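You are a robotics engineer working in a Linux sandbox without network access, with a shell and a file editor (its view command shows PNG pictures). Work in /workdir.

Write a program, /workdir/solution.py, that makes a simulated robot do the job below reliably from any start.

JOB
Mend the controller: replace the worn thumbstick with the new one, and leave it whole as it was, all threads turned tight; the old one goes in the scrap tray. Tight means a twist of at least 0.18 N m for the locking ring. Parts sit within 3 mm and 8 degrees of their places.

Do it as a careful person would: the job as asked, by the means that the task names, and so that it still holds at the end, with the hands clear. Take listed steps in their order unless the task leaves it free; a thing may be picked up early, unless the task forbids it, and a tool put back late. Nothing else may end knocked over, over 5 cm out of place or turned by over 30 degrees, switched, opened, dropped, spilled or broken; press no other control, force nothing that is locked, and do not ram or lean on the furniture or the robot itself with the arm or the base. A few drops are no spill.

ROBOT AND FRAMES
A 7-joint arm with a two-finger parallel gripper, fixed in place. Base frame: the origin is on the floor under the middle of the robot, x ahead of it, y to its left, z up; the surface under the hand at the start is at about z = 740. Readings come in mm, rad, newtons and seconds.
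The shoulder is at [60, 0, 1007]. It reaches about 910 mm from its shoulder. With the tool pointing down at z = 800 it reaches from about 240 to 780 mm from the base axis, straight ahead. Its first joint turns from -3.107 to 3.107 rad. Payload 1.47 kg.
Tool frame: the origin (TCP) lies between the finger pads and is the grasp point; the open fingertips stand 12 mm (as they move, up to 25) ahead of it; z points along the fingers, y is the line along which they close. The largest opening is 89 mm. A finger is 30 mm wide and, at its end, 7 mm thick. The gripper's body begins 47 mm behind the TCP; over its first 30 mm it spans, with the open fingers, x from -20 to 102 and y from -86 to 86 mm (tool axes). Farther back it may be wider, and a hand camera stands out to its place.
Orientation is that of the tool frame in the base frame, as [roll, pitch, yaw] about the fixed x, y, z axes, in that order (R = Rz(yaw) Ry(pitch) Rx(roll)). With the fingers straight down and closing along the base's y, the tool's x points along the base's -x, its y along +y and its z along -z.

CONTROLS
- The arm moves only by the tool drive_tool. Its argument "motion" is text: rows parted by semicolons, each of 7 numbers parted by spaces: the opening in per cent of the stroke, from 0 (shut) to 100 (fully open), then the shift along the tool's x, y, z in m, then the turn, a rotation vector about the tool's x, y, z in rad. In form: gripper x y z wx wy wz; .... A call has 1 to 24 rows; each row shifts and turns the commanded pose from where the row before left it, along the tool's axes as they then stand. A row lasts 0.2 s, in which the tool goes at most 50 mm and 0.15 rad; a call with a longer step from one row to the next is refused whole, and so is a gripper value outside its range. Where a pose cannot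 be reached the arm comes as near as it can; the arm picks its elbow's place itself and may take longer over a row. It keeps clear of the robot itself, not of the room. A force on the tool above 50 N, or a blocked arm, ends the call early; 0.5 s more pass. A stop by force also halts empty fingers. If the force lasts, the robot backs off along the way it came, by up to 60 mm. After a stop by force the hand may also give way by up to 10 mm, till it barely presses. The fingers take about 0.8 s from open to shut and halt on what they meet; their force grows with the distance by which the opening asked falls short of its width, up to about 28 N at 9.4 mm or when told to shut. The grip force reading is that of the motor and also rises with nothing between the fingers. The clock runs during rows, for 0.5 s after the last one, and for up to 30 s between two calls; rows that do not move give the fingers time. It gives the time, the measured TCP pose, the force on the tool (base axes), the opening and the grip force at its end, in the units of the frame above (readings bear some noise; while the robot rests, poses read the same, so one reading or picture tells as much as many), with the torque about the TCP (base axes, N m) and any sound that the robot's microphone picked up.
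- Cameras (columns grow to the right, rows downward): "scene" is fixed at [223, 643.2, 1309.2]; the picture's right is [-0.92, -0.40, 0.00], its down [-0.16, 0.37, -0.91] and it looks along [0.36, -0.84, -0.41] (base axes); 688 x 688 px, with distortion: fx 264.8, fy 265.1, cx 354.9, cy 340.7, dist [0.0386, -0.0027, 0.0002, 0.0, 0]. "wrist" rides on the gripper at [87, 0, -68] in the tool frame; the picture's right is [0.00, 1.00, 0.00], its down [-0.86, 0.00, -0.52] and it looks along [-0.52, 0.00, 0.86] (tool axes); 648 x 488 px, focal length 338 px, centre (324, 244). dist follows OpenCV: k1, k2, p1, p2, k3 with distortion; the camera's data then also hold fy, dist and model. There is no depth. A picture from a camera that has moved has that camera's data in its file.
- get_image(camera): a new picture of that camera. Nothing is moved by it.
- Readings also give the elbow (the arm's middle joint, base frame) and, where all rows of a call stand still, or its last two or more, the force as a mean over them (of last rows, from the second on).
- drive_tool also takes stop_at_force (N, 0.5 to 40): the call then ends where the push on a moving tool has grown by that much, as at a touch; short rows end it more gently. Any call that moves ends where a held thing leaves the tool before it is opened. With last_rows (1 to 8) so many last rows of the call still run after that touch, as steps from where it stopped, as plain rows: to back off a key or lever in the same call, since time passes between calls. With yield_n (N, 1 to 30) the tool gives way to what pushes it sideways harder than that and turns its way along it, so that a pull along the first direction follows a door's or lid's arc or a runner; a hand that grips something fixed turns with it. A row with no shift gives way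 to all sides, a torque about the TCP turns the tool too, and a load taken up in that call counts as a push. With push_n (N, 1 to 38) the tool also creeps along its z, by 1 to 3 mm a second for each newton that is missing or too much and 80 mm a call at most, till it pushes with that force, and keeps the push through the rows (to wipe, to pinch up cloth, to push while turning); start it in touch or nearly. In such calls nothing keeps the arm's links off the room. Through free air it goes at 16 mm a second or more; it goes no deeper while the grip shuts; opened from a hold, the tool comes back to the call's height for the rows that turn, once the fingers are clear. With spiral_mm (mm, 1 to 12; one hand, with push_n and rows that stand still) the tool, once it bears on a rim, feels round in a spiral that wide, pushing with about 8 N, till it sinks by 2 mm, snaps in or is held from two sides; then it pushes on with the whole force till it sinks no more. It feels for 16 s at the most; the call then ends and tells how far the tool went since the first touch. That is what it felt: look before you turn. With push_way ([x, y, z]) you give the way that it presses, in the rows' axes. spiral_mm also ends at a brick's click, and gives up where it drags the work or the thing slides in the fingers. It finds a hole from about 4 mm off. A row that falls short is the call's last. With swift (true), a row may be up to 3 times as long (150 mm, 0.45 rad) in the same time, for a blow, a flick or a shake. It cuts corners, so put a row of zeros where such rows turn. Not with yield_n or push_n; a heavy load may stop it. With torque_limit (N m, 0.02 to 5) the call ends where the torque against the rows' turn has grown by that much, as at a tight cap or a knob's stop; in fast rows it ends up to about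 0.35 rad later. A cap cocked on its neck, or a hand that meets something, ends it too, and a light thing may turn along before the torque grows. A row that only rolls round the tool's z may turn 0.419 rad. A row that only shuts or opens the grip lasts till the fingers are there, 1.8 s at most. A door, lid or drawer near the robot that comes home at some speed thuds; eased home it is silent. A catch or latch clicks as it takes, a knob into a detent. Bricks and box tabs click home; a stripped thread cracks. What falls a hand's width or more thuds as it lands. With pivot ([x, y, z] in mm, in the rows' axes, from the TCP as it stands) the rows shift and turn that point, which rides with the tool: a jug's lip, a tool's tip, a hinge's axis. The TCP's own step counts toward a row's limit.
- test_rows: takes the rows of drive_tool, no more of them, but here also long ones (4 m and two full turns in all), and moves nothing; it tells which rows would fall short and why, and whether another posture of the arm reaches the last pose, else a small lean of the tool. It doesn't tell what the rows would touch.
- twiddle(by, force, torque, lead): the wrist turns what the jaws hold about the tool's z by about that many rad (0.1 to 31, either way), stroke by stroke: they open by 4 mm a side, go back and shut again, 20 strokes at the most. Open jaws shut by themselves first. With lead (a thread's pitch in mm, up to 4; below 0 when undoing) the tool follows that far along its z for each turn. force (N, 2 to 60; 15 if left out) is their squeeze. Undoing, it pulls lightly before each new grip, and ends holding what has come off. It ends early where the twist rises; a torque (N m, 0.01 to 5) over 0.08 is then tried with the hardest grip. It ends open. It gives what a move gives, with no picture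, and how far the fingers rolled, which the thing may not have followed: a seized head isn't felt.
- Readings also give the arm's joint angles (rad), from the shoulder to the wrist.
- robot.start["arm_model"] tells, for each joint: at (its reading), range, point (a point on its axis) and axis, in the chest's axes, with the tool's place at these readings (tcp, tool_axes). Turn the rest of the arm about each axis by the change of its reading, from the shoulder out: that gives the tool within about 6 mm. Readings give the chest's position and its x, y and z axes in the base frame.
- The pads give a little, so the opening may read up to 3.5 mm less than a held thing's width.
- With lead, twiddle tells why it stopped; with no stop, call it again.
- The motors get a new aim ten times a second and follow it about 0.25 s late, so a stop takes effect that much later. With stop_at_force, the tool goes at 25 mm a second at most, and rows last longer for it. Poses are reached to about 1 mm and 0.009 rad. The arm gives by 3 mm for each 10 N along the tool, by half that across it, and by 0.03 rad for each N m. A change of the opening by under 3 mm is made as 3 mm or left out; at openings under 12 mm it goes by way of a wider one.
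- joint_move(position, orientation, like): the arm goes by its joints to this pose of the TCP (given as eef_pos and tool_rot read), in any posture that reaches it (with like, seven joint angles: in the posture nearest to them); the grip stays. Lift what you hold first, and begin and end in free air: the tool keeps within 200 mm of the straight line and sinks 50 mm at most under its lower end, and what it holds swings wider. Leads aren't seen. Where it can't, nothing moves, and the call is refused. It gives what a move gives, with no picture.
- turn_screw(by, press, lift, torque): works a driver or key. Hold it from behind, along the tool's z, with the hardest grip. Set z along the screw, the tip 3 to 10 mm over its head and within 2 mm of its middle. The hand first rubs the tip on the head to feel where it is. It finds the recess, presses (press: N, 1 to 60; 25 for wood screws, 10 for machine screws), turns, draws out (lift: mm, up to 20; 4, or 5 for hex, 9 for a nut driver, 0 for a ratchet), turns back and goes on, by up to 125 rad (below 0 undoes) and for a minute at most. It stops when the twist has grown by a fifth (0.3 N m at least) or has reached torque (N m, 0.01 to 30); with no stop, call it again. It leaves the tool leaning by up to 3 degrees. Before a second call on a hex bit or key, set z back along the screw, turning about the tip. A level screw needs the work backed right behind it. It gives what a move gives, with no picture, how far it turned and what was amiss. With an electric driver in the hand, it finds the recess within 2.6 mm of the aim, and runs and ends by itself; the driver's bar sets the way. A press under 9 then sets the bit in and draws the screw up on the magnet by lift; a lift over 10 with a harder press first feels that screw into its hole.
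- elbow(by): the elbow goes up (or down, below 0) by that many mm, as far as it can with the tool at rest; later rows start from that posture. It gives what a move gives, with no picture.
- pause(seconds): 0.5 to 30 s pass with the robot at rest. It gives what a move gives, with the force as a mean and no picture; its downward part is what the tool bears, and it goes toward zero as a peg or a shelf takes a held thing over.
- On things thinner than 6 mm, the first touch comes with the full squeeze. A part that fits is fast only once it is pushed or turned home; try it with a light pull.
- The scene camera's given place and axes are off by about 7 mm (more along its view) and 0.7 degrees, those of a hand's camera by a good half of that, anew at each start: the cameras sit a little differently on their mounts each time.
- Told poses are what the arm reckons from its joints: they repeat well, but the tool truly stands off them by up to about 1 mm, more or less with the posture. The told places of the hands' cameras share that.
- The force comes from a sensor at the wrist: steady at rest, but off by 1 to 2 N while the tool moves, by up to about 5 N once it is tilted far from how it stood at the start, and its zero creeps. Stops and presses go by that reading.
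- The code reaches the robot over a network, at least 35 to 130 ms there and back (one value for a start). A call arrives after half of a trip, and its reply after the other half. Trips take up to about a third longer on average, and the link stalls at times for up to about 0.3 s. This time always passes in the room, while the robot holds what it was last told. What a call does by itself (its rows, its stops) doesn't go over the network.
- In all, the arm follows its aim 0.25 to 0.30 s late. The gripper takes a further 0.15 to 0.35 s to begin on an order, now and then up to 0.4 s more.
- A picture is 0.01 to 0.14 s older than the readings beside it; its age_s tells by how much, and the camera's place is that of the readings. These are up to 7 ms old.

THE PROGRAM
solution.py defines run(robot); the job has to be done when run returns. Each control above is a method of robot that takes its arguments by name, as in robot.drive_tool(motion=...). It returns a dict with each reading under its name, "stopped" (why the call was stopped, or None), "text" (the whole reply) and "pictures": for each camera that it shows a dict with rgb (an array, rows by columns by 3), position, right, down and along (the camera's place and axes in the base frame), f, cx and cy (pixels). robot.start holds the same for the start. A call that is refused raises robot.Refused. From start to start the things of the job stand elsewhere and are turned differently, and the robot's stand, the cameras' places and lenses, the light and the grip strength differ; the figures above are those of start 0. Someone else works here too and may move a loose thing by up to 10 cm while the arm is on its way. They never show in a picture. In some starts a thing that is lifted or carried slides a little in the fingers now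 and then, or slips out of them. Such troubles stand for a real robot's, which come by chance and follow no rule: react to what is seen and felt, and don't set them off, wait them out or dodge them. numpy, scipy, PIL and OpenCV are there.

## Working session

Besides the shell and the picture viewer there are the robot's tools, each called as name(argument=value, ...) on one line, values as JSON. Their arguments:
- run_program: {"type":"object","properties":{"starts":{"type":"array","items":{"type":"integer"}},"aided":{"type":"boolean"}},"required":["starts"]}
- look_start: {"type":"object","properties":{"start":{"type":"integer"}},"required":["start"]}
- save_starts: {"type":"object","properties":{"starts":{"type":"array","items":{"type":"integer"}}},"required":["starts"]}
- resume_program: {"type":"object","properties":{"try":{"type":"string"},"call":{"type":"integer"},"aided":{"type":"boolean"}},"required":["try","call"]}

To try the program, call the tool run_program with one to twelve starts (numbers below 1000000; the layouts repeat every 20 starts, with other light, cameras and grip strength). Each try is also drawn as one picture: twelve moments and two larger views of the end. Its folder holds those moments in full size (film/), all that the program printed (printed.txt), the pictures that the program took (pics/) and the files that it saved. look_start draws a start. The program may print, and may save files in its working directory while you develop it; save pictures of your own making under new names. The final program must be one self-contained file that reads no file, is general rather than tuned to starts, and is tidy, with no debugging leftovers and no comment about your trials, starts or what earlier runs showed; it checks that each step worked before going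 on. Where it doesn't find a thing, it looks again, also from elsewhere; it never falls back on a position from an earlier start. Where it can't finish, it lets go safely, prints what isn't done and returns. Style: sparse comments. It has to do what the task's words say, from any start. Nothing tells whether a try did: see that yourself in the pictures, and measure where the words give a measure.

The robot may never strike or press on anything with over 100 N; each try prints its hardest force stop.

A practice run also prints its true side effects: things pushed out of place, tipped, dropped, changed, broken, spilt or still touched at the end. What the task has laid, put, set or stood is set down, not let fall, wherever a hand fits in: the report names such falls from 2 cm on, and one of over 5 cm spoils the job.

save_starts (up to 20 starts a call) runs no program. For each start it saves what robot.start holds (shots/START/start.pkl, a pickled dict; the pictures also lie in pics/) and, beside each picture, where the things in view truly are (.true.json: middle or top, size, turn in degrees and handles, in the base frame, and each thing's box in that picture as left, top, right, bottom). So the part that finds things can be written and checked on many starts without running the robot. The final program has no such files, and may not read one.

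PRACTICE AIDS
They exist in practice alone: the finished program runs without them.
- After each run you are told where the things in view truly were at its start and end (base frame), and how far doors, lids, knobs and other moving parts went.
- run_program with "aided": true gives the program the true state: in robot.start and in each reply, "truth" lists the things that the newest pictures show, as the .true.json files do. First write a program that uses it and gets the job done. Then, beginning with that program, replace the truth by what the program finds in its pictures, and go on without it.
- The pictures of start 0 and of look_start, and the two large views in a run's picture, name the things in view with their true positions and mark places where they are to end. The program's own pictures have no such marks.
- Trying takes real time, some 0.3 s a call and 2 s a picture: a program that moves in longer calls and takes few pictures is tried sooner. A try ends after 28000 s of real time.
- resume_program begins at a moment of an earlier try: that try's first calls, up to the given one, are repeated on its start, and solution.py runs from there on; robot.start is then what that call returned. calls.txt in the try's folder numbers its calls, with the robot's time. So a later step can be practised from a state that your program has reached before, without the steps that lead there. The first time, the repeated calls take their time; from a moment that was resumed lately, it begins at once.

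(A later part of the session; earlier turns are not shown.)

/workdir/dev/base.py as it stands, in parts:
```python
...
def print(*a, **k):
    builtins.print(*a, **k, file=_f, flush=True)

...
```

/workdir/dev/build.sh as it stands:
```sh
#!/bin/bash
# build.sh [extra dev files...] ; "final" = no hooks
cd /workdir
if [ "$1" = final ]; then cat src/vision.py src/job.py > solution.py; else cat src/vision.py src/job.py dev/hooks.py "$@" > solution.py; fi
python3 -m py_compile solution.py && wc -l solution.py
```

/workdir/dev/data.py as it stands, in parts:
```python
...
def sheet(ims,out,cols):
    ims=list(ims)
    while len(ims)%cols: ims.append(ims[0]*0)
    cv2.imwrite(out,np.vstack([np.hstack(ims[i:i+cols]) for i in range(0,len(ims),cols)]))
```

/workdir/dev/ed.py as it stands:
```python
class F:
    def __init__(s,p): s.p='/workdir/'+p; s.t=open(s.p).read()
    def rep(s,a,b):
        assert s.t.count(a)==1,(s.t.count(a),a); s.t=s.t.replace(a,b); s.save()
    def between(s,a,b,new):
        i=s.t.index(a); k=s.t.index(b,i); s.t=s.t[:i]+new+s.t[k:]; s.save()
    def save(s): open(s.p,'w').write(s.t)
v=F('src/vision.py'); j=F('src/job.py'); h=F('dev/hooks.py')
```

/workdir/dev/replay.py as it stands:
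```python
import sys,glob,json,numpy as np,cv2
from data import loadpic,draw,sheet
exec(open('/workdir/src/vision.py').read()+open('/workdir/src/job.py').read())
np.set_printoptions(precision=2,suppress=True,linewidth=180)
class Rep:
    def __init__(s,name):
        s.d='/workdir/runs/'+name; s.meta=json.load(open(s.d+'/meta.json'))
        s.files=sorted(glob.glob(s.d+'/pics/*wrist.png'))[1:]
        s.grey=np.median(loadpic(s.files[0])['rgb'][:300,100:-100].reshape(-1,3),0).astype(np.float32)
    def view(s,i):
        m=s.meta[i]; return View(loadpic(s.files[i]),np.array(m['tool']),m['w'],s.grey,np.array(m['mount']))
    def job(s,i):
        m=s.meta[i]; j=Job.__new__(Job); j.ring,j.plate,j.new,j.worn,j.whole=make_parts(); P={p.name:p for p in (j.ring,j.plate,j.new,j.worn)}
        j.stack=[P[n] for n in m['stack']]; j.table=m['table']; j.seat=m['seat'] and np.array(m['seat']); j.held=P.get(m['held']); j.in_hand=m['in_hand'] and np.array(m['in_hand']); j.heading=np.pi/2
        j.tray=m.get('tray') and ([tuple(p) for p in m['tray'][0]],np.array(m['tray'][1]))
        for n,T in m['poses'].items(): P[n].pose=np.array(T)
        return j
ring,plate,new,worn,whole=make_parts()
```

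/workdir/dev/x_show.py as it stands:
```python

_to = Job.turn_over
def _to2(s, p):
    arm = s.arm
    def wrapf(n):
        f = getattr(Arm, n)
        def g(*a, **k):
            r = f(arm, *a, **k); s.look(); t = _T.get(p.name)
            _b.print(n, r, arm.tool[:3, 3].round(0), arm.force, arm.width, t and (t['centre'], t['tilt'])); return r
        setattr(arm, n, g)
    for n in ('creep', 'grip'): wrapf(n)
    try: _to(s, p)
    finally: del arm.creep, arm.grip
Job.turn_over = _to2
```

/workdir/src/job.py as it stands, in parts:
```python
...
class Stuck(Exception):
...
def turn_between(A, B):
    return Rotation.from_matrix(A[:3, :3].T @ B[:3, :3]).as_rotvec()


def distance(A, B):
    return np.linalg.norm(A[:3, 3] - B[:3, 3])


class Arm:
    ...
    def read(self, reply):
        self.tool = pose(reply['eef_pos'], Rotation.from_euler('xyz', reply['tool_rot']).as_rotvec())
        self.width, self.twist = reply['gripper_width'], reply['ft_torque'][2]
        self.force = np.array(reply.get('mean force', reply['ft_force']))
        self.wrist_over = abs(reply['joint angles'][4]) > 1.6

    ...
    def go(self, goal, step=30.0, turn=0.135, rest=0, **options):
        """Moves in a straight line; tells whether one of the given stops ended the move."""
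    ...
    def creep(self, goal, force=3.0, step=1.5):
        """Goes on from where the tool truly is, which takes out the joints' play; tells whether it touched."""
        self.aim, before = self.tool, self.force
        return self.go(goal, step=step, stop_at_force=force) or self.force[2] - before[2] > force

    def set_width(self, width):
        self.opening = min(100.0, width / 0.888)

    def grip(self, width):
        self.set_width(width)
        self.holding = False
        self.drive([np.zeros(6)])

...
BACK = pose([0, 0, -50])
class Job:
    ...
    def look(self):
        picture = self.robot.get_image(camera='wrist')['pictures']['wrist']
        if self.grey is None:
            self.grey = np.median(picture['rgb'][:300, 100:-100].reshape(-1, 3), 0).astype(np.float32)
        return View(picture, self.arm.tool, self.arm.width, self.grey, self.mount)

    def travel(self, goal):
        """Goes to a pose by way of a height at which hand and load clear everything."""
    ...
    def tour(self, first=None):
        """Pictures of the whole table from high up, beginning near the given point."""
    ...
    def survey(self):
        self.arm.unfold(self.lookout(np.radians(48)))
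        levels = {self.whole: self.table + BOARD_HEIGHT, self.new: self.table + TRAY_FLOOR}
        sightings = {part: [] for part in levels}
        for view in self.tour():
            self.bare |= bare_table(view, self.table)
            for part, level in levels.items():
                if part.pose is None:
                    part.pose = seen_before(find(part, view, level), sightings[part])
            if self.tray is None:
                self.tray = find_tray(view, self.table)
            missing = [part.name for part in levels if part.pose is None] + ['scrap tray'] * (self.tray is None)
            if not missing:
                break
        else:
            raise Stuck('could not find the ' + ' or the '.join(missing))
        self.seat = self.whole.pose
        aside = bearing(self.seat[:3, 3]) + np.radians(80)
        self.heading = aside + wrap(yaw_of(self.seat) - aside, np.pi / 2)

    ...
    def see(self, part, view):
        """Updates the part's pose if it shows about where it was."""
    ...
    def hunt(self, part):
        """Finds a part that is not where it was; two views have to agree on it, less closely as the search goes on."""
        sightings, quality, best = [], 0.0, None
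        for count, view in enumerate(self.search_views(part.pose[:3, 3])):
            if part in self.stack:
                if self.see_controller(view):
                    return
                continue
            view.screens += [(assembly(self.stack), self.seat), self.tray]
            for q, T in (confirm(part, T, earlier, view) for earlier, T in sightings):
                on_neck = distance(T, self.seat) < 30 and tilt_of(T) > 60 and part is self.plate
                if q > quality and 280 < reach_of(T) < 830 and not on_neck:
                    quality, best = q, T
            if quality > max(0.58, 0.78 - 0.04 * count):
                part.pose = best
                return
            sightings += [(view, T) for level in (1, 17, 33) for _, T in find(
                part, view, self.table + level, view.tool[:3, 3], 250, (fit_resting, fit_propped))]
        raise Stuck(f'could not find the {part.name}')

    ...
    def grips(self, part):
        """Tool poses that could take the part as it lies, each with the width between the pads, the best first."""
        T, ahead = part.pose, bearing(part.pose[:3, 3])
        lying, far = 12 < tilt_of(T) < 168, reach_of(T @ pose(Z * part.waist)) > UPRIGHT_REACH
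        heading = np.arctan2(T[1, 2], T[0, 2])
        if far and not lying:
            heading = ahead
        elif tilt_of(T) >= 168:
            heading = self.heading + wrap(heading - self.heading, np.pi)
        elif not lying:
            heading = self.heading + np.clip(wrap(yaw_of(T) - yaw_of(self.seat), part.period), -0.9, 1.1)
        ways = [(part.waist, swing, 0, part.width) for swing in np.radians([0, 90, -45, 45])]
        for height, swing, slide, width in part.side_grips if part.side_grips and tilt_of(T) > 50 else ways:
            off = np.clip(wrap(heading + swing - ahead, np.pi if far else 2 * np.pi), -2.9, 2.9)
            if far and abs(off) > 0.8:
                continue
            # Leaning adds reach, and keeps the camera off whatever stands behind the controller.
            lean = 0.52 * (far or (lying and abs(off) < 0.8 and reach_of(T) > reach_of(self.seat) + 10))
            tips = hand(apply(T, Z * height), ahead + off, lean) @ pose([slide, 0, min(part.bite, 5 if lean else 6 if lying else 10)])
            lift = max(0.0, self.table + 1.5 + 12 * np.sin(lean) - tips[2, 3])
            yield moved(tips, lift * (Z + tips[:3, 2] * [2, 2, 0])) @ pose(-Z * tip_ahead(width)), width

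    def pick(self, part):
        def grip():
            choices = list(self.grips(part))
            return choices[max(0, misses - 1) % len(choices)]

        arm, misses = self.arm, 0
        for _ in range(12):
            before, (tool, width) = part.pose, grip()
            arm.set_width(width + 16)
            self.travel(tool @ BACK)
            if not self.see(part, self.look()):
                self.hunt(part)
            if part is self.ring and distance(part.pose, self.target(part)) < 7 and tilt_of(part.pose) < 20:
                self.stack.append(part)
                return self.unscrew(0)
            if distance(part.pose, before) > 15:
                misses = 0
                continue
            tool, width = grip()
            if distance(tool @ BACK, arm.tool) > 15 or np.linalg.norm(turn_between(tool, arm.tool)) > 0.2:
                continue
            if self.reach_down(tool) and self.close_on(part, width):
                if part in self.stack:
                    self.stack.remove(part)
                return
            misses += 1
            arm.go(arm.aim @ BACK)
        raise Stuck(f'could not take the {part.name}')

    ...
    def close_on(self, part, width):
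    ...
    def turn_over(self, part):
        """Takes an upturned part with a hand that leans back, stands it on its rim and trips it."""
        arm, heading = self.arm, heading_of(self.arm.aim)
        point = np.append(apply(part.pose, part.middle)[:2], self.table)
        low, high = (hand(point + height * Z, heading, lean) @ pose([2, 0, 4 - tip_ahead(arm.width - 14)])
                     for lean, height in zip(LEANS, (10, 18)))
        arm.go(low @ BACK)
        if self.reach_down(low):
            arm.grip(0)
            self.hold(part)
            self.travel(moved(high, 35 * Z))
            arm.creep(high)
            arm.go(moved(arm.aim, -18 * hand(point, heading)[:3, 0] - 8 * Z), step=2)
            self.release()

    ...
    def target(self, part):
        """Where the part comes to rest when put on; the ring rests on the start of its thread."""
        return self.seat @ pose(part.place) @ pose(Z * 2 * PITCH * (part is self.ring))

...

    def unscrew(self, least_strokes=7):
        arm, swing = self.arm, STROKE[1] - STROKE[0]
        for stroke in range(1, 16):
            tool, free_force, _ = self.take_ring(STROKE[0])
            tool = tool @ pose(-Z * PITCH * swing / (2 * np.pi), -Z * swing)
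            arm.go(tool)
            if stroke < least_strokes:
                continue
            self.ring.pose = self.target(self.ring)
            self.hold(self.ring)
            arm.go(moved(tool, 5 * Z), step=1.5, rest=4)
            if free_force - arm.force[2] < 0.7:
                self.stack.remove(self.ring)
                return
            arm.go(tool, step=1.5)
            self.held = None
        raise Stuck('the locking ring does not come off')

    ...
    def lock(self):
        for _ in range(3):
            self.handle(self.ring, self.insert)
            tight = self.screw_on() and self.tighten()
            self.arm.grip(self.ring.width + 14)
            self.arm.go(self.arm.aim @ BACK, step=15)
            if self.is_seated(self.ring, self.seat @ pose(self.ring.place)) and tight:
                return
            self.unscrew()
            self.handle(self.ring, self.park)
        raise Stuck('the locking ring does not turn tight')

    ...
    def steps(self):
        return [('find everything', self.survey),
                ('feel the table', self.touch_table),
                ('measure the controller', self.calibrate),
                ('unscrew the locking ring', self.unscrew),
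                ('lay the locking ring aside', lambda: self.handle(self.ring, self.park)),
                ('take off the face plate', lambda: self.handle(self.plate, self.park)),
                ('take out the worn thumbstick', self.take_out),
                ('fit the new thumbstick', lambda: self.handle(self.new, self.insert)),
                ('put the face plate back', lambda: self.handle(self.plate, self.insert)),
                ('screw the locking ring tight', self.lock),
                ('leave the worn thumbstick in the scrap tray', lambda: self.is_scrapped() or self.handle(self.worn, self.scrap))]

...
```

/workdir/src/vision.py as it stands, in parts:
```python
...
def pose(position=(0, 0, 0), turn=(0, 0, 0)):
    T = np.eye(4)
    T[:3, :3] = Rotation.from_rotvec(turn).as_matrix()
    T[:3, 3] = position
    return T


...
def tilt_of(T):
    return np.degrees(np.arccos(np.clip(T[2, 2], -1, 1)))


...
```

```bash
cd /workdir/dev; export OMP_NUM_THREADS=1 OPENBLAS_NUM_THREADS=1; cat > e_tmp.py <<'E'
from ed import *
j.rep("        elif tilt_of(T) >= 168:\n","        elif 168 <= tilt_of(T) < 177.5:\n")
j.rep("""> 0.2:
                continue
            if self.reach_down""","""> 0.2:
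                arm.set_width(width + 16)
                self.travel(tool @ BACK)
            if self.reach_down""")
E
python3 e_tmp.py; ./build.sh dev/x_res.py dev/x_show.py
```

```text
1296 solution.py
```

resume_program(try="027_start13", call=119, aided=true)

```text
start 13: the program ran to its end; ended at 284 s after 42 calls; force stops 0; side effects: none; picture: runs/032_start13/film.png
truly, at the start (base frame, mm): new thumbstick middle [669.0, 284.0, 759.0], turned -89.0 degrees; face plate middle [675.0, 150.0, 784.0], turned -90.0 degrees; locking ring middle [675.0, 150.0, 777.0], turned -90.0 degrees; worn thumbstick middle [680.0, 150.0, 785.0], turned -90.0 degrees; scrap tray top [675.0, -70.0, 744.0], turned -90.0 degrees; controller body middle [637.0, 150.0, 763.0], turned -90.0 degrees; spares tray middle [669.0, 284.0, 746.0], turned -95.0 degrees; scrap tray middle [675.0, -70.0, 752.0], turned -90.0 degrees
truly, at the end (base frame, mm): new thumbstick middle [669.0, 284.0, 759.0], turned -89.0 degrees; face plate middle [676.0, 151.0, 784.0], turned -86.0 degrees; locking ring middle [433.0, 190.0, 746.0], turned 49.0 degrees; worn thumbstick middle [680.0, 151.0, 785.0], turned -89.0 degrees; scrap tray top [677.0, -70.0, 744.0], turned -90.0 degrees; controller body middle [638.0, 149.0, 763.0], turned -89.0 degrees; spares tray middle [669.0, 284.0, 746.0], turned -95.0 degrees; scrap tray middle [677.0, -70.0, 752.0], turned -90.0 degrees
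creep False [416. 226. 774.] [-0.2  0.3  0. ] 70.7 ([422.0, 214.0, 746.0], 180)
creep False [418. 223. 764.] [0.  0.5 0. ] 70.7 ([422.0, 214.0, 746.0], 180)
grip None [418. 223. 766.] [0.04 0.9  2.29] 56.3 ([422.0, 215.0, 746.0], 180)
creep True [429. 200. 777.] [0.  0.2 0.4] 56.3 ([419.0, 219.0, 769.0], 84)
grip None [436. 184. 769.] [0.47 0.16 0.67] 70.7 ([433.0, 190.0, 746.0], 0)
True
end [457.5 141.3 786. ] [ 0.1  0.2 -0.6] 70.7 ([433.0, 190.0, 746.0], 0)
The controller is mended.
```

```bash
cd /workdir; python3 - <<'E'
import json,glob,re
for d in sorted(glob.glob('runs/02[17]_start*')):
    m=json.load(open(d+'/meta.json')); L=open(d+'/log.txt').read()
    if 'TIGHTEN' not in L: continue
    t=[t for k in m for t in k['truth'] or [] if t['name']=='locking ring' and 'centre' in t][-1]
    sc=L.split('SCREW_ON')[-1]; n=len(re.findall('torque_limit',sc)); tt=sc.split('TIGHTEN')[1].split('= tighten')[0]
    T=[float(x) for x in re.findall(r'T \[[^,]+, [^,]+, ([^\]]+)\]',tt)]
    print(d[5:],t['centre'][2],t['yaw'],t['tilt'],'strokes',n,'steps',len(T),T[-4:], 'ringdrops',len(re.findall('!! (?:park|insert) locking ring Dropped',L)))
E
```

```text
021_start1 777.0 -54.0 0 strokes 7 steps 8 [0.11, 0.3, 0.29, 0.41] ringdrops 0
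021_start10 777.0 -43.0 0 strokes 7 steps 8 [0.02, 0.1, 0.33, 0.38] ringdrops 0
021_start11 777.0 -50.0 0 strokes 7 steps 8 [0.25, 0.3, 0.3, 0.4] ringdrops 0
021_start13 777.0 -51.0 0 strokes 7 steps 8 [0.06, 0.21, 0.32, 0.35] ringdrops 0
021_start14 777.0 -50.0 0 strokes 7 steps 9 [0.26, 0.28, 0.31, 0.36] ringdrops 0
021_start15 777.0 -38.0 0 strokes 7 steps 7 [0.07, 0.16, 0.19, 0.39] ringdrops 0
021_start16 777.0 -45.0 0 strokes 7 steps 9 [0.21, 0.22, 0.27, 0.34] ringdrops 0
021_start18 777.0 -50.0 0 strokes 7 steps 7 [0.01, 0.01, 0.12, 0.33] ringdrops 0
021_start19 777.0 -50.0 0 strokes 7 steps 8 [0.03, 0.31, 0.32, 0.37] ringdrops 0
021_start2 777.0 -43.0 0 strokes 7 steps 9 [0.12, 0.27, 0.3, 0.34] ringdrops 0
021_start5 777.0 -51.0 0 strokes 7 steps 8 [0.17, 0.12, 0.32, 0.36] ringdrops 0
021_start8 777.0 -50.0 0 strokes 7 steps 8 [-0.01, 0.15, 0.29, 0.33] ringdrops 0
027_start11 777.0 -50.0 0 strokes 7 steps 8 [0.0, 0.13, 0.26, 0.34] ringdrops 0
027_start12 777.0 -49.0 0 strokes 7 steps 8 [-0.01, 0.09, 0.29, 0.32] ringdrops 1
027_start14 777.0 -49.0 0 strokes 7 steps 8 [0.04, 0.17, 0.33, 0.37] ringdrops 0
027_start15 777.0 -46.0 0 strokes 7 steps 10 [0.23, 0.27, 0.31, 0.37] ringdrops 0
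027_start16 777.0 -43.0 0 strokes 7 steps 17 [0.18, 0.18, 0.28, 0.34] ringdrops 4
027_start18 777.0 -43.0 0 strokes 7 steps 10 [0.28, 0.31, 0.27, 0.4] ringdrops 0
027_start19 777.0 -126.0 0 strokes 7 steps 11 [0.15, 0.27, 0.32, 0.36] ringdrops 1
027_start9 777.0 -179.0 0 strokes 7 steps 8 [0.03, 0.27, 0.31, 0.35] ringdrops 1
```

```bash
cd /workdir; python3 - <<'E'
import json,glob,re
out={}
for d in sorted(glob.glob('runs/0[12]*_start*')):
    try: m=json.load(open(d+'/meta.json'))
    except Exception: continue
    if not m or not m[0].get('truth'): continue
    n=int(d.split('start')[1])
    t=[t for k in m for t in k['truth'] or [] if t['name']=='new thumbstick' and 'centre' in t]
    if t: out.setdefault(n%20,[]).append((d[5:8],t[0]['yaw'],t[-1]['yaw'] if t[-1]['centre'][2]>780 else None))
for k in sorted(out): print(k,out[k][0][1],[(r,e) for r,_,e in out[k] if e is not None and r in('019','020','021')])
E
```

```text
0 -98.0 [('019', -93.0)]
1 -49.0 [('020', -90.0), ('021', -92.0)]
2 -75.0 [('020', -92.0), ('021', -92.0)]
3 -117.0 [('020', -92.0)]
4 -81.0 [('020', -92.0)]
5 -51.0 [('020', -2.0), ('021', -92.0)]
6 -118.0 [('020', -93.0)]
7 -124.0 [('020', -92.0)]
8 -110.0 [('021', -92.0)]
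9 -57.0 [('020', -92.0)]
10 -74.0 [('021', -91.0)]
11 -121.0 [('021', -92.0)]
12 -55.0 [('020', -92.0)]
13 -89.0 [('021', -92.0)]
14 -78.0 [('021', -91.0)]
15 -80.0 [('021', -92.0)]
16 -74.0 [('021', -92.0)]
17 -51.0 [('020', -93.0)]
18 -46.0 [('021', -92.0)]
19 -104.0 [('020', -88.0), ('021', -91.0)]
```

```bash
cd /workdir/dev; export OMP_NUM_THREADS=1 OPENBLAS_NUM_THREADS=1; cat > e_tmp.py <<'E'
from ed import *
j.rep("""        arm, misses = self.arm, 0
        for _ in range(12):
""","""        if part is self.ring and part in self.stack:
            return self.unscrew(7)
        arm, misses = self.arm, 0
        for _ in range(12):
""")
j.rep("def unscrew(self, least_strokes=7):\n","def unscrew(self, least_strokes):\n        \"\"\"Turns the ring until a light pull lifts it without the controller; ends holding it.\"\"\"\n")
j.rep("""            self.unscrew()
""","")
j.rep("""                ('unscrew the locking ring', self.unscrew),
                ('lay the locking ring aside', lambda""","""                ('unscrew the locking ring', lambda""")
E
python3 e_tmp.py; sed -i 's/^SEED, DROPS = .*/SEED, DROPS = 3, 3/' x_drop.py; ./build.sh dev/x_drop.py
```

```text
1290 solution.py
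```

run_program(starts=[0,1,2,3,4,5,6,7,8,10,13,17], aided=true)

```text
start 0: the program ran to its end; ended at 346 s after 215 calls; force stops 0; side effects: hc stick worn was dropped, not set down; picture: runs/033_start0/film.png
truly, at the start (base frame, mm): new thumbstick middle [528.0, 260.0, 759.0], turned -98.0 degrees; face plate middle [625.0, 150.0, 784.0], turned -90.0 degrees; locking ring middle [625.0, 150.0, 777.0], turned -90.0 degrees; worn thumbstick middle [630.0, 150.0, 785.0], turned -90.0 degrees; scrap tray top [625.0, -70.0, 744.0], turned -90.0 degrees; scrap tray middle [625.0, -70.0, 752.0], turned -90.0 degrees
truly, at the end (base frame, mm): new thumbstick middle [404.0, 231.0, 749.0], turned -90.0 degrees; face plate middle [414.0, 148.0, 749.0], turned -87.0 degrees; locking ring middle [508.0, 20.0, 746.0], turned -43.0 degrees; worn thumbstick middle [616.0, -39.0, 753.0], turned 83.0 degrees; scrap tray top [629.0, -69.0, 744.0], turned -90.0 degrees; spares tray middle [528.0, 260.0, 746.0], turned -104.0 degrees; controller body middle [586.0, 149.0, 763.0], turned -90.0 degrees
Stopped: found no free place on the table. Not done: fit the new thumbstick; put the face plate back; screw the locking ring tight; leave the worn thumbstick in the scrap tray.

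start 1: the program ran to its end; ended at 540 s after 294 calls; force stops 0; side effects: none; picture: runs/033_start1/film.png
truly, at the start (base frame, mm): new thumbstick middle [687.0, 368.0, 759.0], turned -49.0 degrees; face plate middle [675.0, 200.0, 784.0], turned -90.0 degrees; locking ring middle [675.0, 200.0, 777.0], turned -90.0 degrees; worn thumbstick middle [680.0, 200.0, 785.0], turned -90.0 degrees; scrap tray top [675.0, -20.0, 744.0], turned -90.0 degrees; controller body middle [637.0, 200.0, 763.0], turned -90.0 degrees; spares tray middle [687.0, 368.0, 746.0], turned -55.0 degrees
truly, at the end (base frame, mm): new thumbstick middle [681.0, 200.0, 785.0], turned 88.0 degrees; face plate middle [675.0, 200.0, 784.0], turned -92.0 degrees; locking ring middle [675.0, 200.0, 777.0], turned -49.0 degrees; worn thumbstick middle [676.0, -22.0, 753.0], turned -1.0 degrees; scrap tray top [675.0, -20.0, 744.0], turned -90.0 degrees; scrap tray middle [675.0, -20.0, 752.0], turned -90.0 degrees; controller body middle [637.0, 201.0, 763.0], turned -92.0 degrees
The controller is mended.

start 2: the program ran to its end; ended at 468 s after 261 calls; force stops 0; side effects: none; picture: runs/033_start2/film.png
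truly, at the start (base frame, mm): new thumbstick middle [614.0, 376.0, 759.0], turned -75.0 degrees; face plate middle [725.0, 200.0, 784.0], turned -90.0 degrees; locking ring middle [725.0, 200.0, 777.0], turned -90.0 degrees; worn thumbstick middle [730.0, 200.0, 785.0], turned -90.0 degrees; scrap tray top [725.0, -20.0, 744.0], turned -90.0 degrees; spares tray middle [614.0, 376.0, 746.0], turned -81.0 degrees; controller body middle [687.0, 200.0, 763.0], turned -90.0 degrees
truly, at the end (base frame, mm): new thumbstick middle [731.0, 199.0, 785.0], turned -93.0 degrees; face plate middle [726.0, 199.0, 784.0], turned -93.0 degrees; locking ring middle [725.0, 199.0, 777.0], turned 10.0 degrees; worn thumbstick middle [725.0, -24.0, 759.0], turned -89.0 degrees; scrap tray top [725.0, -20.0, 744.0], turned -90.0 degrees; scrap tray middle [725.0, -20.0, 752.0], turned -90.0 degrees; controller body middle [687.0, 201.0, 763.0], turned -92.0 degrees
The controller is mended.

start 3: the program ran to its end; ended at 543 s after 298 calls; force stops 0; side effects: none; picture: runs/033_start3/film.png
truly, at the start (base frame, mm): new thumbstick middle [561.0, 423.0, 759.0], turned -117.0 degrees; face plate middle [625.0, 200.0, 784.0], turned -90.0 degrees; locking ring middle [625.0, 200.0, 777.0], turned -90.0 degrees; worn thumbstick middle [630.0, 200.0, 785.0], turned -90.0 degrees; scrap tray top [625.0, -20.0, 744.0], turned -90.0 degrees; controller body middle [587.0, 200.0, 763.0], turned -90.0 degrees; spares tray middle [561.0, 423.0, 746.0], turned -123.0 degrees; scrap tray middle [625.0, -20.0, 752.0], turned -90.0 degrees; leaflet middle [815.0, 169.0, 873.0], turned -92.0 degrees
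truly, at the end (base frame, mm): new thumbstick middle [630.0, 199.0, 785.0], turned -92.0 degrees; face plate middle [625.0, 199.0, 784.0], turned -92.0 degrees; locking ring middle [624.0, 199.0, 777.0], turned -49.0 degrees; worn thumbstick middle [625.0, -21.0, 759.0], turned -1.0 degrees; scrap tray top [625.0, -20.0, 744.0], turned -90.0 degrees; scrap tray middle [625.0, -20.0, 752.0], turned -90.0 degrees; controller body middle [586.0, 200.0, 763.0], turned -92.0 degrees; leaflet middle [815.0, 169.0, 873.0], turned -92.0 degrees
The controller is mended.

start 4: the program ran to its end; ended at 409 s after 159 calls; force stops 0; side effects: none; picture: runs/033_start4/film.png
truly, at the start (base frame, mm): new thumbstick middle [715.0, 323.0, 759.0], turned -81.0 degrees; face plate middle [675.0, 150.0, 784.0], turned -90.0 degrees; locking ring middle [675.0, 150.0, 777.0], turned -90.0 degrees; worn thumbstick middle [680.0, 150.0, 785.0], turned -90.0 degrees; scrap tray top [675.0, -70.0, 744.0], turned -90.0 degrees
truly, at the end (base frame, mm): new thumbstick middle [925.0, 325.0, 749.0], turned -55.0 degrees; face plate middle [566.0, 17.0, 749.0], turned -87.0 degrees; locking ring middle [571.0, 282.0, 746.0], turned -28.0 degrees; worn thumbstick middle [672.0, -72.0, 759.0], turned -88.0 degrees; scrap tray top [675.0, -70.0, 744.0], turned -90.0 degrees
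Stopped: could not find the new thumbstick. Not done: fit the new thumbstick; put the face plate back; screw the locking ring tight; leave the worn thumbstick in the scrap tray.

start 5: the program ran to its end; ended at 377 s after 216 calls; force stops 0; side effects: none; picture: runs/033_start5/film.png
truly, at the start (base frame, mm): new thumbstick middle [601.0, 295.0, 759.0], turned -51.0 degrees; face plate middle [675.0, 150.0, 784.0], turned -90.0 degrees; locking ring middle [675.0, 150.0, 777.0], turned -90.0 degrees; worn thumbstick middle [680.0, 150.0, 785.0], turned -90.0 degrees; scrap tray top [675.0, -70.0, 744.0], turned -90.0 degrees; controller body middle [637.0, 150.0, 763.0], turned -90.0 degrees; scrap tray middle [675.0, -70.0, 752.0], turned -90.0 degrees; spares tray middle [601.0, 295.0, 746.0], turned -57.0 degrees
truly, at the end (base frame, mm): new thumbstick middle [680.0, 149.0, 785.0], turned -92.0 degrees; face plate middle [675.0, 149.0, 784.0], turned -92.0 degrees; locking ring middle [675.0, 149.0, 777.0], turned -49.0 degrees; worn thumbstick middle [675.0, -71.0, 759.0], turned -89.0 degrees; scrap tray top [675.0, -70.0, 744.0], turned -90.0 degrees; scrap tray middle [675.0, -70.0, 752.0], turned -90.0 degrees; controller body middle [637.0, 151.0, 763.0], turned -92.0 degrees
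The controller is mended.

start 6: the program ran to its end; ended at 497 s after 266 calls; force stops 0; side effects: none; picture: runs/033_start6/film.png
truly, at the start (base frame, mm): new thumbstick middle [606.0, 436.0, 759.0], turned -118.0 degrees; face plate middle [625.0, 200.0, 784.0], turned -90.0 degrees; locking ring middle [625.0, 200.0, 777.0], turned -90.0 degrees; worn thumbstick middle [630.0, 200.0, 785.0], turned -90.0 degrees; scrap tray top [625.0, -20.0, 744.0], turned -90.0 degrees; controller body middle [587.0, 200.0, 763.0], turned -90.0 degrees
truly, at the end (base frame, mm): new thumbstick middle [631.0, 199.0, 785.0], turned -92.0 degrees; face plate middle [626.0, 199.0, 784.0], turned -92.0 degrees; locking ring middle [625.0, 199.0, 777.0], turned -47.0 degrees; worn thumbstick middle [627.0, -23.0, 753.0], turned 126.0 degrees; scrap tray top [625.0, -20.0, 744.0], turned -90.0 degrees; scrap tray middle [625.0, -20.0, 752.0], turned -90.0 degrees; controller body middle [587.0, 201.0, 763.0], turned -92.0 degrees
The controller is mended.

start 7: the program ran to its end; ended at 372 s after 202 calls; force stops 0; side effects: none; picture: runs/033_start7/film.png
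truly, at the start (base frame, mm): new thumbstick middle [653.0, 380.0, 759.0], turned -124.0 degrees; face plate middle [725.0, 150.0, 784.0], turned -90.0 degrees; locking ring middle [725.0, 150.0, 777.0], turned -90.0 degrees; worn thumbstick middle [730.0, 150.0, 785.0], turned -90.0 degrees; scrap tray top [725.0, -70.0, 744.0], turned -90.0 degrees
truly, at the end (base frame, mm): new thumbstick middle [730.0, 149.0, 785.0], turned -92.0 degrees; face plate middle [724.0, 149.0, 784.0], turned -92.0 degrees; locking ring middle [724.0, 149.0, 777.0], turned -50.0 degrees; worn thumbstick middle [724.0, -73.0, 759.0], turned -78.0 degrees; scrap tray top [725.0, -70.0, 744.0], turned -90.0 degrees; scrap tray middle [725.0, -70.0, 752.0], turned -90.0 degrees; controller body middle [686.0, 150.0, 763.0], turned -92.0 degrees
The controller is mended.

start 8: the program ran to its end; ended at 473 s after 277 calls; force stops 0; side effects: none; picture: runs/033_start8/film.png
truly, at the start (base frame, mm): new thumbstick middle [606.0, 402.0, 759.0], turned -110.0 degrees; face plate middle [625.0, 200.0, 784.0], turned -90.0 degrees; locking ring middle [625.0, 200.0, 777.0], turned -90.0 degrees; worn thumbstick middle [630.0, 200.0, 785.0], turned -90.0 degrees; scrap tray top [625.0, -20.0, 744.0], turned -90.0 degrees; scrap tray middle [625.0, -20.0, 752.0], turned -90.0 degrees
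truly, at the end (base frame, mm): new thumbstick middle [630.0, 199.0, 785.0], turned -92.0 degrees; face plate middle [625.0, 199.0, 784.0], turned -92.0 degrees; locking ring middle [626.0, 199.0, 777.0], turned -25.0 degrees; worn thumbstick middle [626.0, -21.0, 759.0], turned -88.0 degrees; scrap tray top [625.0, -20.0, 744.0], turned -90.0 degrees; scrap tray middle [625.0, -20.0, 752.0], turned -90.0 degrees; controller body middle [588.0, 200.0, 763.0], turned -92.0 degrees
The controller is mended.

start 10: the program ran to its end; ended at 579 s after 357 calls; force stops 0; side effects: hc stick worn was dropped, not set down; picture: runs/033_start10/film.png
truly, at the start (base frame, mm): new thumbstick middle [617.0, 335.0, 759.0], turned -74.0 degrees; face plate middle [625.0, 100.0, 784.0], turned -90.0 degrees; locking ring middle [625.0, 100.0, 777.0], turned -90.0 degrees; worn thumbstick middle [630.0, 100.0, 785.0], turned -90.0 degrees; scrap tray top [625.0, -120.0, 744.0], turned -90.0 degrees; spares tray middle [617.0, 335.0, 746.0], turned -80.0 degrees
truly, at the end (base frame, mm): new thumbstick middle [631.0, 99.0, 785.0], turned -92.0 degrees; face plate middle [626.0, 99.0, 784.0], turned -93.0 degrees; locking ring middle [626.0, 99.0, 777.0], turned -30.0 degrees; worn thumbstick middle [612.0, -95.0, 753.0], turned 168.0 degrees; scrap tray top [630.0, -120.0, 744.0], turned -90.0 degrees; scrap tray middle [630.0, -120.0, 752.0], turned -90.0 degrees; controller body middle [588.0, 101.0, 763.0], turned -92.0 degrees; leaflet middle [869.0, 58.0, 873.0], turned -78.0 degrees
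The controller is mended.

start 13: the program ran to its end; ended at 402 s after 218 calls; force stops 0; side effects: none; picture: runs/033_start13/film.png
truly, at the start (base frame, mm): new thumbstick middle [669.0, 284.0, 759.0], turned -89.0 degrees; face plate middle [675.0, 150.0, 784.0], turned -90.0 degrees; locking ring middle [675.0, 150.0, 777.0], turned -90.0 degrees; worn thumbstick middle [680.0, 150.0, 785.0], turned -90.0 degrees; scrap tray top [675.0, -70.0, 744.0], turned -90.0 degrees; controller body middle [637.0, 150.0, 763.0], turned -90.0 degrees; spares tray middle [669.0, 284.0, 746.0], turned -95.0 degrees; scrap tray middle [675.0, -70.0, 752.0], turned -90.0 degrees
truly, at the end (base frame, mm): new thumbstick middle [681.0, 149.0, 785.0], turned -92.0 degrees; face plate middle [675.0, 149.0, 784.0], turned -92.0 degrees; locking ring middle [675.0, 149.0, 777.0], turned -51.0 degrees; worn thumbstick middle [675.0, -72.0, 759.0], turned -89.0 degrees; scrap tray top [675.0, -70.0, 744.0], turned -90.0 degrees; scrap tray middle [675.0, -70.0, 752.0], turned -90.0 degrees; controller body middle [637.0, 151.0, 763.0], turned -92.0 degrees
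The controller is mended.

start 17: the program ran to its end; ended at 606 s after 309 calls; force stops 0; side effects: none; picture: runs/033_start17/film.png
truly, at the start (base frame, mm): new thumbstick middle [632.0, 429.0, 759.0], turned -51.0 degrees; face plate middle [625.0, 200.0, 784.0], turned -90.0 degrees; locking ring middle [625.0, 200.0, 777.0], turned -90.0 degrees; worn thumbstick middle [630.0, 200.0, 785.0], turned -90.0 degrees; scrap tray top [625.0, -20.0, 744.0], turned -90.0 degrees; controller body middle [587.0, 200.0, 763.0], turned -90.0 degrees; spares tray middle [632.0, 429.0, 746.0], turned -57.0 degrees
truly, at the end (base frame, mm): new thumbstick middle [630.0, 198.0, 785.0], turned -91.0 degrees; face plate middle [625.0, 199.0, 784.0], turned -92.0 degrees; locking ring middle [625.0, 199.0, 777.0], turned -44.0 degrees; worn thumbstick middle [625.0, -23.0, 759.0], turned -83.0 degrees; scrap tray top [625.0, -20.0, 744.0], turned -90.0 degrees; scrap tray middle [625.0, -20.0, 752.0], turned -90.0 degrees; controller body middle [587.0, 200.0, 763.0], turned -92.0 degrees; leaflet middle [796.0, 90.0, 873.0], turned -90.0 degrees
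The controller is mended.
```

```bash
cd /workdir; for s in 0 10; do echo == $s; grep -v 'confirm\|^   #' runs/033_start$s/log.txt | sed -n '/PICK worn/,/PICK new/p' | sed 's/array//g; s/thumbstick//' | tr -s ' ' | cut -c1-130 | head -32; done
```

```text
== 0
PICK worn 
 see_controller True [0.75] ('[624. 148.3 770.2] y0.2 t0.0', [586.0, 149.0, 763.0], -90.0)
 see worn True [0.75] ('[629. 148.3 770.6] y0.2 t0.0', 'ERR [ 0. -0.7 0.2] yaw 0.2 tilt 0.0/0')
 reach_down True [] 0.6
 see_controller True [0.82] ('[624.2 148.7 770.2] y0.2 t0.0', [586.0, 149.0, 763.0], -90.0)
 see worn True [0.82] ('[629.2 148.7 770.6] y0.2 t0.0', 'ERR [ 0.2 -0.3 0.2] yaw 0.2 tilt 0.0/0')
 hold worn [] (([ 0.5, -0. , 0.1]), 'ERR [-0.3 -0.3 0.2] yaw 0.2 tilt 0.0/0')
SCRAP worn 
PROVOKED [613.6 -86. 894.9]
!! scrap worn Dropped 
HUNT worn 
 hunt worn [0.9, 0.76, 0.9, 0.72, 0.44, 0.73] ('[609.3 -55.4 754.5] y-90.5 t92.7', 'ERR [-0.9 -1. 0.8] yaw 7.5 tilt 92.7/94')
PICK worn 
 see worn True [0.82, 0.83] ('[609.6 -55.7 753.5] y-89.7 t93.6', 'ERR [-0.6 -1.3 -0.4] yaw 8.3 tilt 93.6/94')
 reach_down False [] 20.0
 see worn True [0.82, 0.84] ('[610.4 -55.8 753.1] y-102.1 t93.6', 'ERR [-0.7 -1.4 -0.9] yaw -5.1 tilt 93.6/94')
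 reach_down False [] 20.0
 see worn True [0.85, 0.84] ('[610.9 -55. 753.9] y-108.5 t93.8', 'ERR [-0.2 -0.5 -0. ] yaw -11.5 tilt 93.8/94')
 reach_down False [] 10.2
 see worn True [0.8, 0.86] ('[611. -55.5 752.3] y-60.6 t91.3', 'ERR [ 0.6 -1. -1. ] yaw 36.4 tilt 91.3/94')
 reach_down False [] 18.2
 see worn True [0.86, 0.87] ('[611.9 -54.9 752.6] y-62.8 t91.5', 'ERR [ 0.5 -0.4 -0.8] yaw 34.2 tilt 91.5/94')
 reach_down False [] 18.2
 see worn True [0.86, 0.85] ('[611.7 -54.7 753.3] y-52.1 t91.6', 'ERR [-0.6 -0.2 -0.1] yaw 44.9 tilt 91.6/94')
 reach_down False [] 17.5
 see worn True [0.76, 0.79] ('[612.2 -54.8 753.6] y-103.4 t93.4', 'ERR [ 0. -0.4 -0.3] yaw -6.4 tilt 93.4/94')
 reach_down False [] 19.6
 see worn True [0.85, 0.85] ('[612.6 -54.7 753.6] y-107.2 t94.1', 'ERR [-0.5 -0.3 -0.5] yaw -9.2 tilt 94.1/94')
 reach_down False [] 10.8
 see worn True [0.81, 0.82] ('[612.5 -54.5 754.3] y-61.4 t92.4', 'ERR [-0.7 -0. 0.7] yaw 36.6 tilt 92.4/94')
 reach_down False [] 16.3
 see worn True [0.8, 0.78] ('[613.4 -54.4 752.7] y-59.5 t92.6', 'ERR [ 0. -0.9 -1. ] yaw 37.5 tilt 92.6/94')
== 10
PICK worn 
 see_controller True [0.56] ('[625.3 99.2 770.3] y1.2 t0.0', [587.0, 99.0, 763.0], -89.0)
 see worn True [0.56] ('[630.3 99.3 770.7] y1.2 t0.0', 'ERR [ 0.3 -0.7 0.3] yaw 0.2 tilt 0.0/0')
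 reach_down True [] 0.7
 see_controller True [0.73] ('[625.1 99.2 770.3] y0.9 t0.0', [587.0, 99.0, 763.0], -89.0)
 see worn True [0.73] ('[630.1 99.2 770.7] y0.9 t0.0', 'ERR [ 0.1 -0.8 0.3] yaw -0.1 tilt 0.0/0')
 hold worn [] (([-0.1, 0.1, 0.2]), 'ERR [0.2 0.2 0.3] yaw -1.1 tilt 0.0/0')
SCRAP worn 
PROVOKED [622.9 -16.1 874. ]
!! scrap worn Dropped 
HUNT worn 
 hunt worn [0.99, 0.93, 0.99, 0.73, 0.8, 0.42] ('[623.2 -10.4 739.6] y91.6 t0.6', 'ERR [ 0.1 -1.2 -0.8] yaw -1.4 tilt 0.6/0')
PICK worn 
 see worn True [0.99] ('[623.6 -10.7 740. ] y91.8 t0.1', 'ERR [ 0.6 -1.7 -0.4] yaw -1.2 tilt 0.1/0')
 reach_down True [] 1.0
 see worn True [0.72, 0.71] ('[623.9 -11.2 739.8] y93.9 t0.4', 'ERR [ 0.8 -2.2 -0.6] yaw 0.9 tilt 0.4/0')
 hold worn [] (([-0.2, -0.1, 0.4]), 'ERR [ 0.2 -1.7 -0.1] yaw 0.9 tilt 0.4/1')
SCRAP worn 
PROVOKED [ 618.6 -107.1 887.9]
!! scrap worn Dropped 
HUNT worn 
 hunt worn [0.95, 0.85, 0.95, 0.87, 0.91, 0.94, 0.91, 0.93] ('[610.7 -81.8 753. ] y87.5 t93.0', 'ERR [-0.5 -1. -0.7] yaw 9.5 tilt 
PICK worn 
 see worn True [0.52, 0.53] ('[610.3 -81.5 753.9] y107.5 t93.2', 'ERR [-0.4 -0.9 0.1] yaw 29.5 tilt 93.2/94')
 reach_down False [] 19.0
 see worn True [0.5, 0.51] ('[611.1 -82.8 754.7] y72.5 t93.0', 'ERR [-0. -2.1 0.9] yaw -5.5 tilt 93.0/94')
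 reach_down False [] 18.4
 see worn False [0.46, 0.46] ('[611.1 -82.8 754.7] y72.5 t93.0', 'ERR [-1. -2.1 0.9] yaw -5.5 tilt 93.0/94')
HUNT worn 
 hunt worn [0.95, 0.82, 0.95, 0.83, 0.86, 0.79, 0.69, 0.74] ('[611.6 -83. 751.5] y67.4 t93.0', 'ERR [-0.6 -2.2 -2.3] yaw -10.6 til
 reach_down False [] 20.2
 see worn True [0.55, 0.56] ('[615.7 -82.7 758.5] y73.8 t96.9', 'ERR [ 2.7 -1.6 3.8] yaw -4.2 tilt 96.9/94')
```

```bash
cd /workdir/dev; export OMP_NUM_THREADS=1 OPENBLAS_NUM_THREADS=1; sed -n '/618.6 -107.1/,$p' ../runs/033_start10/log.txt | grep -v confirm | sed -n '9,26p' | sed 's/array//g; s/ q \[.*\]//' | tr -s ' ' | cut -c1-150; python3 -c "
from replay import *
R=Rep('033_start10'); print([t for t in R.meta[3]['truth']+R.meta[0]['truth']+R.meta[1]['truth'] if 'tray' in t['name']][:3]); print(R.meta[-1]['tray'])
ims=[np.clip(R.view(i).image*130,0,255).astype(np.uint8)[:,:,::-1] for i in (22,23)]
sheet(ims,'/workdir/tmp/a.png',2)
"
```

```text
 #127 pic 27
 hunt worn thumbstick [0.95, 0.85, 0.95, 0.87, 0.91, 0.94, 0.91, 0.93] ('[610.7 -81.8 753. ] y87.5 t93.0', 'ERR [-0.5 -1. -0.7] yaw 9.5 tilt 93.0/94')
PICK worn thumbstick
 #128 t233 [605.8, -106.1, 852.1] [-3.138, 0.002, -1.794] e [ 0.6 0. -0.2] F [0.0, 0.5, 0.1] T [-0.07, 0.0, 0.03] w 31.6 
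 #129 t234 [605.4, -105.8, 820.5] [-3.138, 0.002, -1.792] e [ 0.2 0.3 -0.3] F [-0.1, 0.4, 0.0] T [-0.06, -0.03, 0.02] w 31.6 
 #130 pic 28
 see worn thumbstick True [0.52, 0.53] ('[610.3 -81.5 753.9] y107.5 t93.2', 'ERR [-0.4 -0.9 0.1] yaw 29.5 tilt 93.2/94')
 #131 t235 [605.9, -106.8, 803.4] [-3.14, 0.002, -1.758] e [ 0.3 -0.7 -0.2] F [0.1, 0.2, 0.4] T [-0.03, 0.0, 0.03] w 31.6 
 #132 t238 [606.1, -105.1, 790.0] [-3.14, 0.002, -1.758] e [0.4 0.9 8.4] F [-0.3, 0.4, 1.5] T [-0.05, 0.01, 0.02] w 31.6 stop_at_force=4 STOP stopped 
 #133 t238 [606.2, -105.1, 790.5] [-3.14, 0.002, -1.758] e [ 0.1 0. -0.5] F [-0.1, 0.4, 0.3] T [-0.06, -0.04, 0.02] w 31.6 
 reach_down False [] 19.0
 #134 t239 [605.3, -105.5, 840.5] [-3.138, 0.002, -1.758] e [-0.7 -0.3 -0.5] F [-0.3, 0.8, -0.2] T [-0.11, -0.04, 0.02] w 31.6 
 #135 t240 [605.1, -105.1, 852.1] [-3.138, 0.002, -1.758] e [-0.9 0.1 -0.2] F [0.1, 0.6, -0.1] T [-0.08, 0.02, 0.02] w 31.6 
 #136 t241 [604.7, -106.4, 851.9] [-3.14, 0.002, -1.758] e [-0.9 -0.3 -0.4] F [0.0, 0.3, -0.1] T [-0.05, -0.01, 0.02] w 31.6 
 #137 t242 [605.0, -106.3, 821.5] [-3.14, 0.002, -1.758] e [-0.6 -0.2 -0.1] F [0.0, 0.4, 0.2] T [-0.06, -0.01, 0.03] w 31.6 
 #138 pic 29
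 see worn thumbstick True [0.5, 0.51] ('[611.1 -82.8 754.7] y72.5 t93.0', 'ERR [-0. -2.1 0.9] yaw -5.5 tilt 93.0/94')
 #139 t243 [605.3, -108.1, 804.4] [-3.138, 0.0, -1.789] e [-0.5 -0.9 -0.1] F [-0.2, 0.3, 0.1] T [-0.04, -0.03, 0.02] w 31.6 
[{'name': 'scrap tray', 'top': [625.0, -120.0, 744.0], 'size': [104.0, 84.0], 'yaw': -90.0}, {'name': 'scrap tray', 'centre': [625.0, -120.0, 752.0], 'size': [110.0, 90.0, 25.0], 'yaw': -90.0, 'tilt': 0, 'foot_top_z': [740.0, 765.0]}, {'name': 'spares tray', 'centre': [617.0, 335.0, 746.0], 'size': [90.0, 70.0, 12.0], 'yaw': -80.0, 'tilt': 0, 'foot_top_z': [740.0, 752.0]}]
[[[11, -3, -1, [0, 0, 67.0, 49.0], None]], [[2.220446049250313e-16, -1.0, 0.0, 617.0], [1.0, 2.220446049250313e-16, 0.0, -107.0], [0.0, 0.0, 1.0, 744.0], [0.0, 0.0, 0.0, 1.0]]]
```

View /workdir/tmp/a.png

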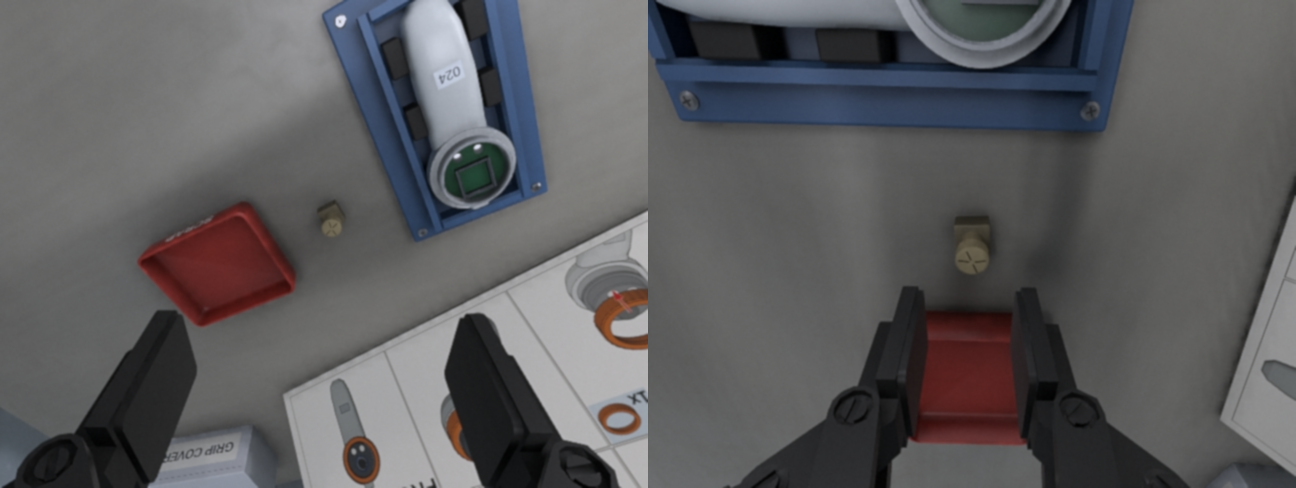

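```bash
cd /workdir/dev; export OMP_NUM_THREADS=1 OPENBLAS_NUM_THREADS=1; sed -n '/def grips/,/def hold/p' ../src/job.py; grep -n "side_grips" ../src/vision.py
```

```text
    def grips(self, part):
        """Tool poses that could take the part as it lies, each with the width between the pads, the best first."""
        T, ahead = part.pose, bearing(part.pose[:3, 3])
        lying, far = 12 < tilt_of(T) < 168, reach_of(T @ pose(Z * part.waist)) > UPRIGHT_REACH
        heading = np.arctan2(T[1, 2], T[0, 2])
        if far and not lying:
            heading = ahead
        elif 168 <= tilt_of(T) < 177.5:
            heading = self.heading + wrap(heading - self.heading, np.pi)
        elif not lying:
            heading = self.heading + np.clip(wrap(yaw_of(T) - yaw_of(self.seat), part.period), -0.9, 1.1)
        ways = [(part.waist, swing, 0, part.width) for swing in np.radians([0, 90, -45, 45])]
        for height, swing, slide, width in part.side_grips if part.side_grips and tilt_of(T) > 50 else ways:
            off = np.clip(wrap(heading + swing - ahead, np.pi if far else 2 * np.pi), -2.9, 2.9)
            if far and abs(off) > 0.8:
                continue
            # Leaning adds reach, and keeps the camera off whatever stands behind the controller.
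            lean = 0.52 * (far or (lying and abs(off) < 0.8 and reach_of(T) > reach_of(self.seat) + 10))
            tips = hand(apply(T, Z * height), ahead + off, lean) @ pose([slide, 0, min(part.bite, 5 if lean else 6 if lying else 10)])
            lift = max(0.0, self.table + 1.5 + 12 * np.sin(lean) - tips[2, 3])
            yield moved(tips, lift * (Z + tips[:3, 2] * [2, 2, 0])) @ pose(-Z * tip_ahead(width)), width

    def pick(self, part):
        def grip():
            choices = list(self.grips(part))
            return choices[max(0, misses - 1) % len(choices)]

        if part is self.ring and part in self.stack:
            return self.unscrew(7)
        arm, misses = self.arm, 0
        for _ in range(12):
            before, (tool, width) = part.pose, grip()
            arm.set_width(width + 16)
            self.travel(tool @ BACK)
            if not self.see(part, self.look()):
                self.hunt(part)
            if part is self.ring and distance(part.pose, self.target(part)) < 7 and tilt_of(part.pose) < 20:
                self.stack.append(part)
                return self.unscrew(0)
            if distance(part.pose, before) > 15:
                misses = 0
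                continue
            tool, width = grip()
            if distance(tool @ BACK, arm.tool) > 15 or np.linalg.norm(turn_between(tool, arm.tool)) > 0.2:
                arm.set_width(width + 16)
                self.travel(tool @ BACK)
            if self.reach_down(tool) and self.close_on(part, width):
                if part in self.stack:
                    self.stack.remove(part)
                return
            misses += 1
            arm.go(arm.aim @ BACK)
        raise Stuck(f'could not take the {part.name}')

    def reach_down(self, tool):
        """Tells whether the open fingers got deep enough."""
        self.arm.go(tool @ pose(-32 * Z))
        if any(self.arm.creep(tool @ pose(-gap * Z), 4, 2.5) for gap in (10, 0)):
            self.arm.go(self.arm.aim @ pose(-Z))
        return distance(self.arm.tool, tool) < 6

    def close_on(self, part, width):
        arm, before, view = self.arm, part.pose, self.look()
        if self.see(part, view) and distance(part.pose, before) > 6:
            return False
        part.pose = settle(part.pose, view, [self.table, self.table + TRAY_FLOOR * (part is self.new)])
        arm.grip(0)
        if not -3 < arm.width - width < 7:
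            arm.grip(width + 16)
            return False
        self.hold(part)
        return True

    def hold(self, part):
461:    side_grips: tuple = ()      # when it lies: height on its axis, swing, slide, width
471:    side_grips = [(25, 0, 0, 15.6), (3, 0, 0, 17.8)] + [(14.6, np.pi / 2, slide, 29.2) for slide in (0, 8, -8)]
473:                width=15.6, waist=25, bite=10, entry=7, place=(5, 0, 0.4), period=np.pi / 2, side_grips=side_grips)
```

```bash
cd /workdir/dev; export OMP_NUM_THREADS=1 OPENBLAS_NUM_THREADS=1; cat > e_tmp.py <<'E'
from ed import *
j.between('    def pick(self, part):','    def close_on(','''    def approach(self, part, misses):
        """Goes over the part. After misses, other grips are tried, with the fingers less wide."""
        choices = list(self.grips(part))
        tool, width = choices[max(0, misses - 1) % len(choices)]
        self.arm.set_width(width + (8 if misses else 16))
        if distance(tool @ BACK, self.arm.tool) > 15 or np.linalg.norm(turn_between(tool, self.arm.tool)) > 0.2:
            self.travel(tool @ BACK)
        return tool, width

    def pick(self, part):
        if part is self.ring and part in self.stack:
            return self.unscrew(7)
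        misses = 0
        for _ in range(14):
            before = part.pose
            self.approach(part, misses)
            if not self.see(part, self.look()):
                self.hunt(part)
            if part is self.ring and distance(part.pose, self.target(part)) < 7 and tilt_of(part.pose) < 20:
                self.stack.append(part)
                return self.unscrew(0)
            if distance(part.pose, before) > 15:
                misses = 0
                continue
            tool, width = self.approach(part, misses)
            if self.reach_down(tool) < 6 + (misses > 1) * part.bite / 2 and self.close_on(part, width):
                if part in self.stack:
                    self.stack.remove(part)
                return
            misses += 1
            self.arm.go(self.arm.aim @ BACK)
        raise Stuck(f'could not take the {part.name}')

    def reach_down(self, tool):
        """Tells by how much the open fingers fell short."""
        self.arm.go(tool @ pose(-32 * Z))
        if any(self.arm.creep(tool @ pose(-gap * Z), 4, 2.5) for gap in (10, 0)):
            self.arm.go(self.arm.aim @ pose(-Z))
        return distance(self.arm.tool, tool)

''')
j.rep("            arm.grip(width + 16)\n            return False","            arm.grip(width + 8)\n            return False")
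j.rep("        if self.reach_down(low):","        if self.reach_down(low) < 6:")
j.rep("        for view in self.tour():\n            self.bare","        for count, view in enumerate(self.tour(), 1):\n            self.bare")
j.rep("            if not missing:\n                break","            if count >= 4 and not missing:\n                break")
E
python3 e_tmp.py; grep -n "def release" -B8 -A6 ../src/job.py | head -30
```

```text
402-            return False
403-        self.hold(part)
404-        return True
405-
406-    def hold(self, part):
407-        self.held, self.in_hand, self.arm.holding = part, inv(self.arm.tool) @ part.pose, True
408-        self.in_hand[1, 3] -= apply(self.in_hand, part.middle)[1]
409-
410:    def release(self):
411-        part, arm = self.held, self.arm
412-        part.pose, self.held = arm.tool @ self.in_hand, None
413-        arm.grip(arm.width + 14)
414-        arm.go(arm.aim @ BACK, step=15)
415-
416-    def tool_for(self, target):
```

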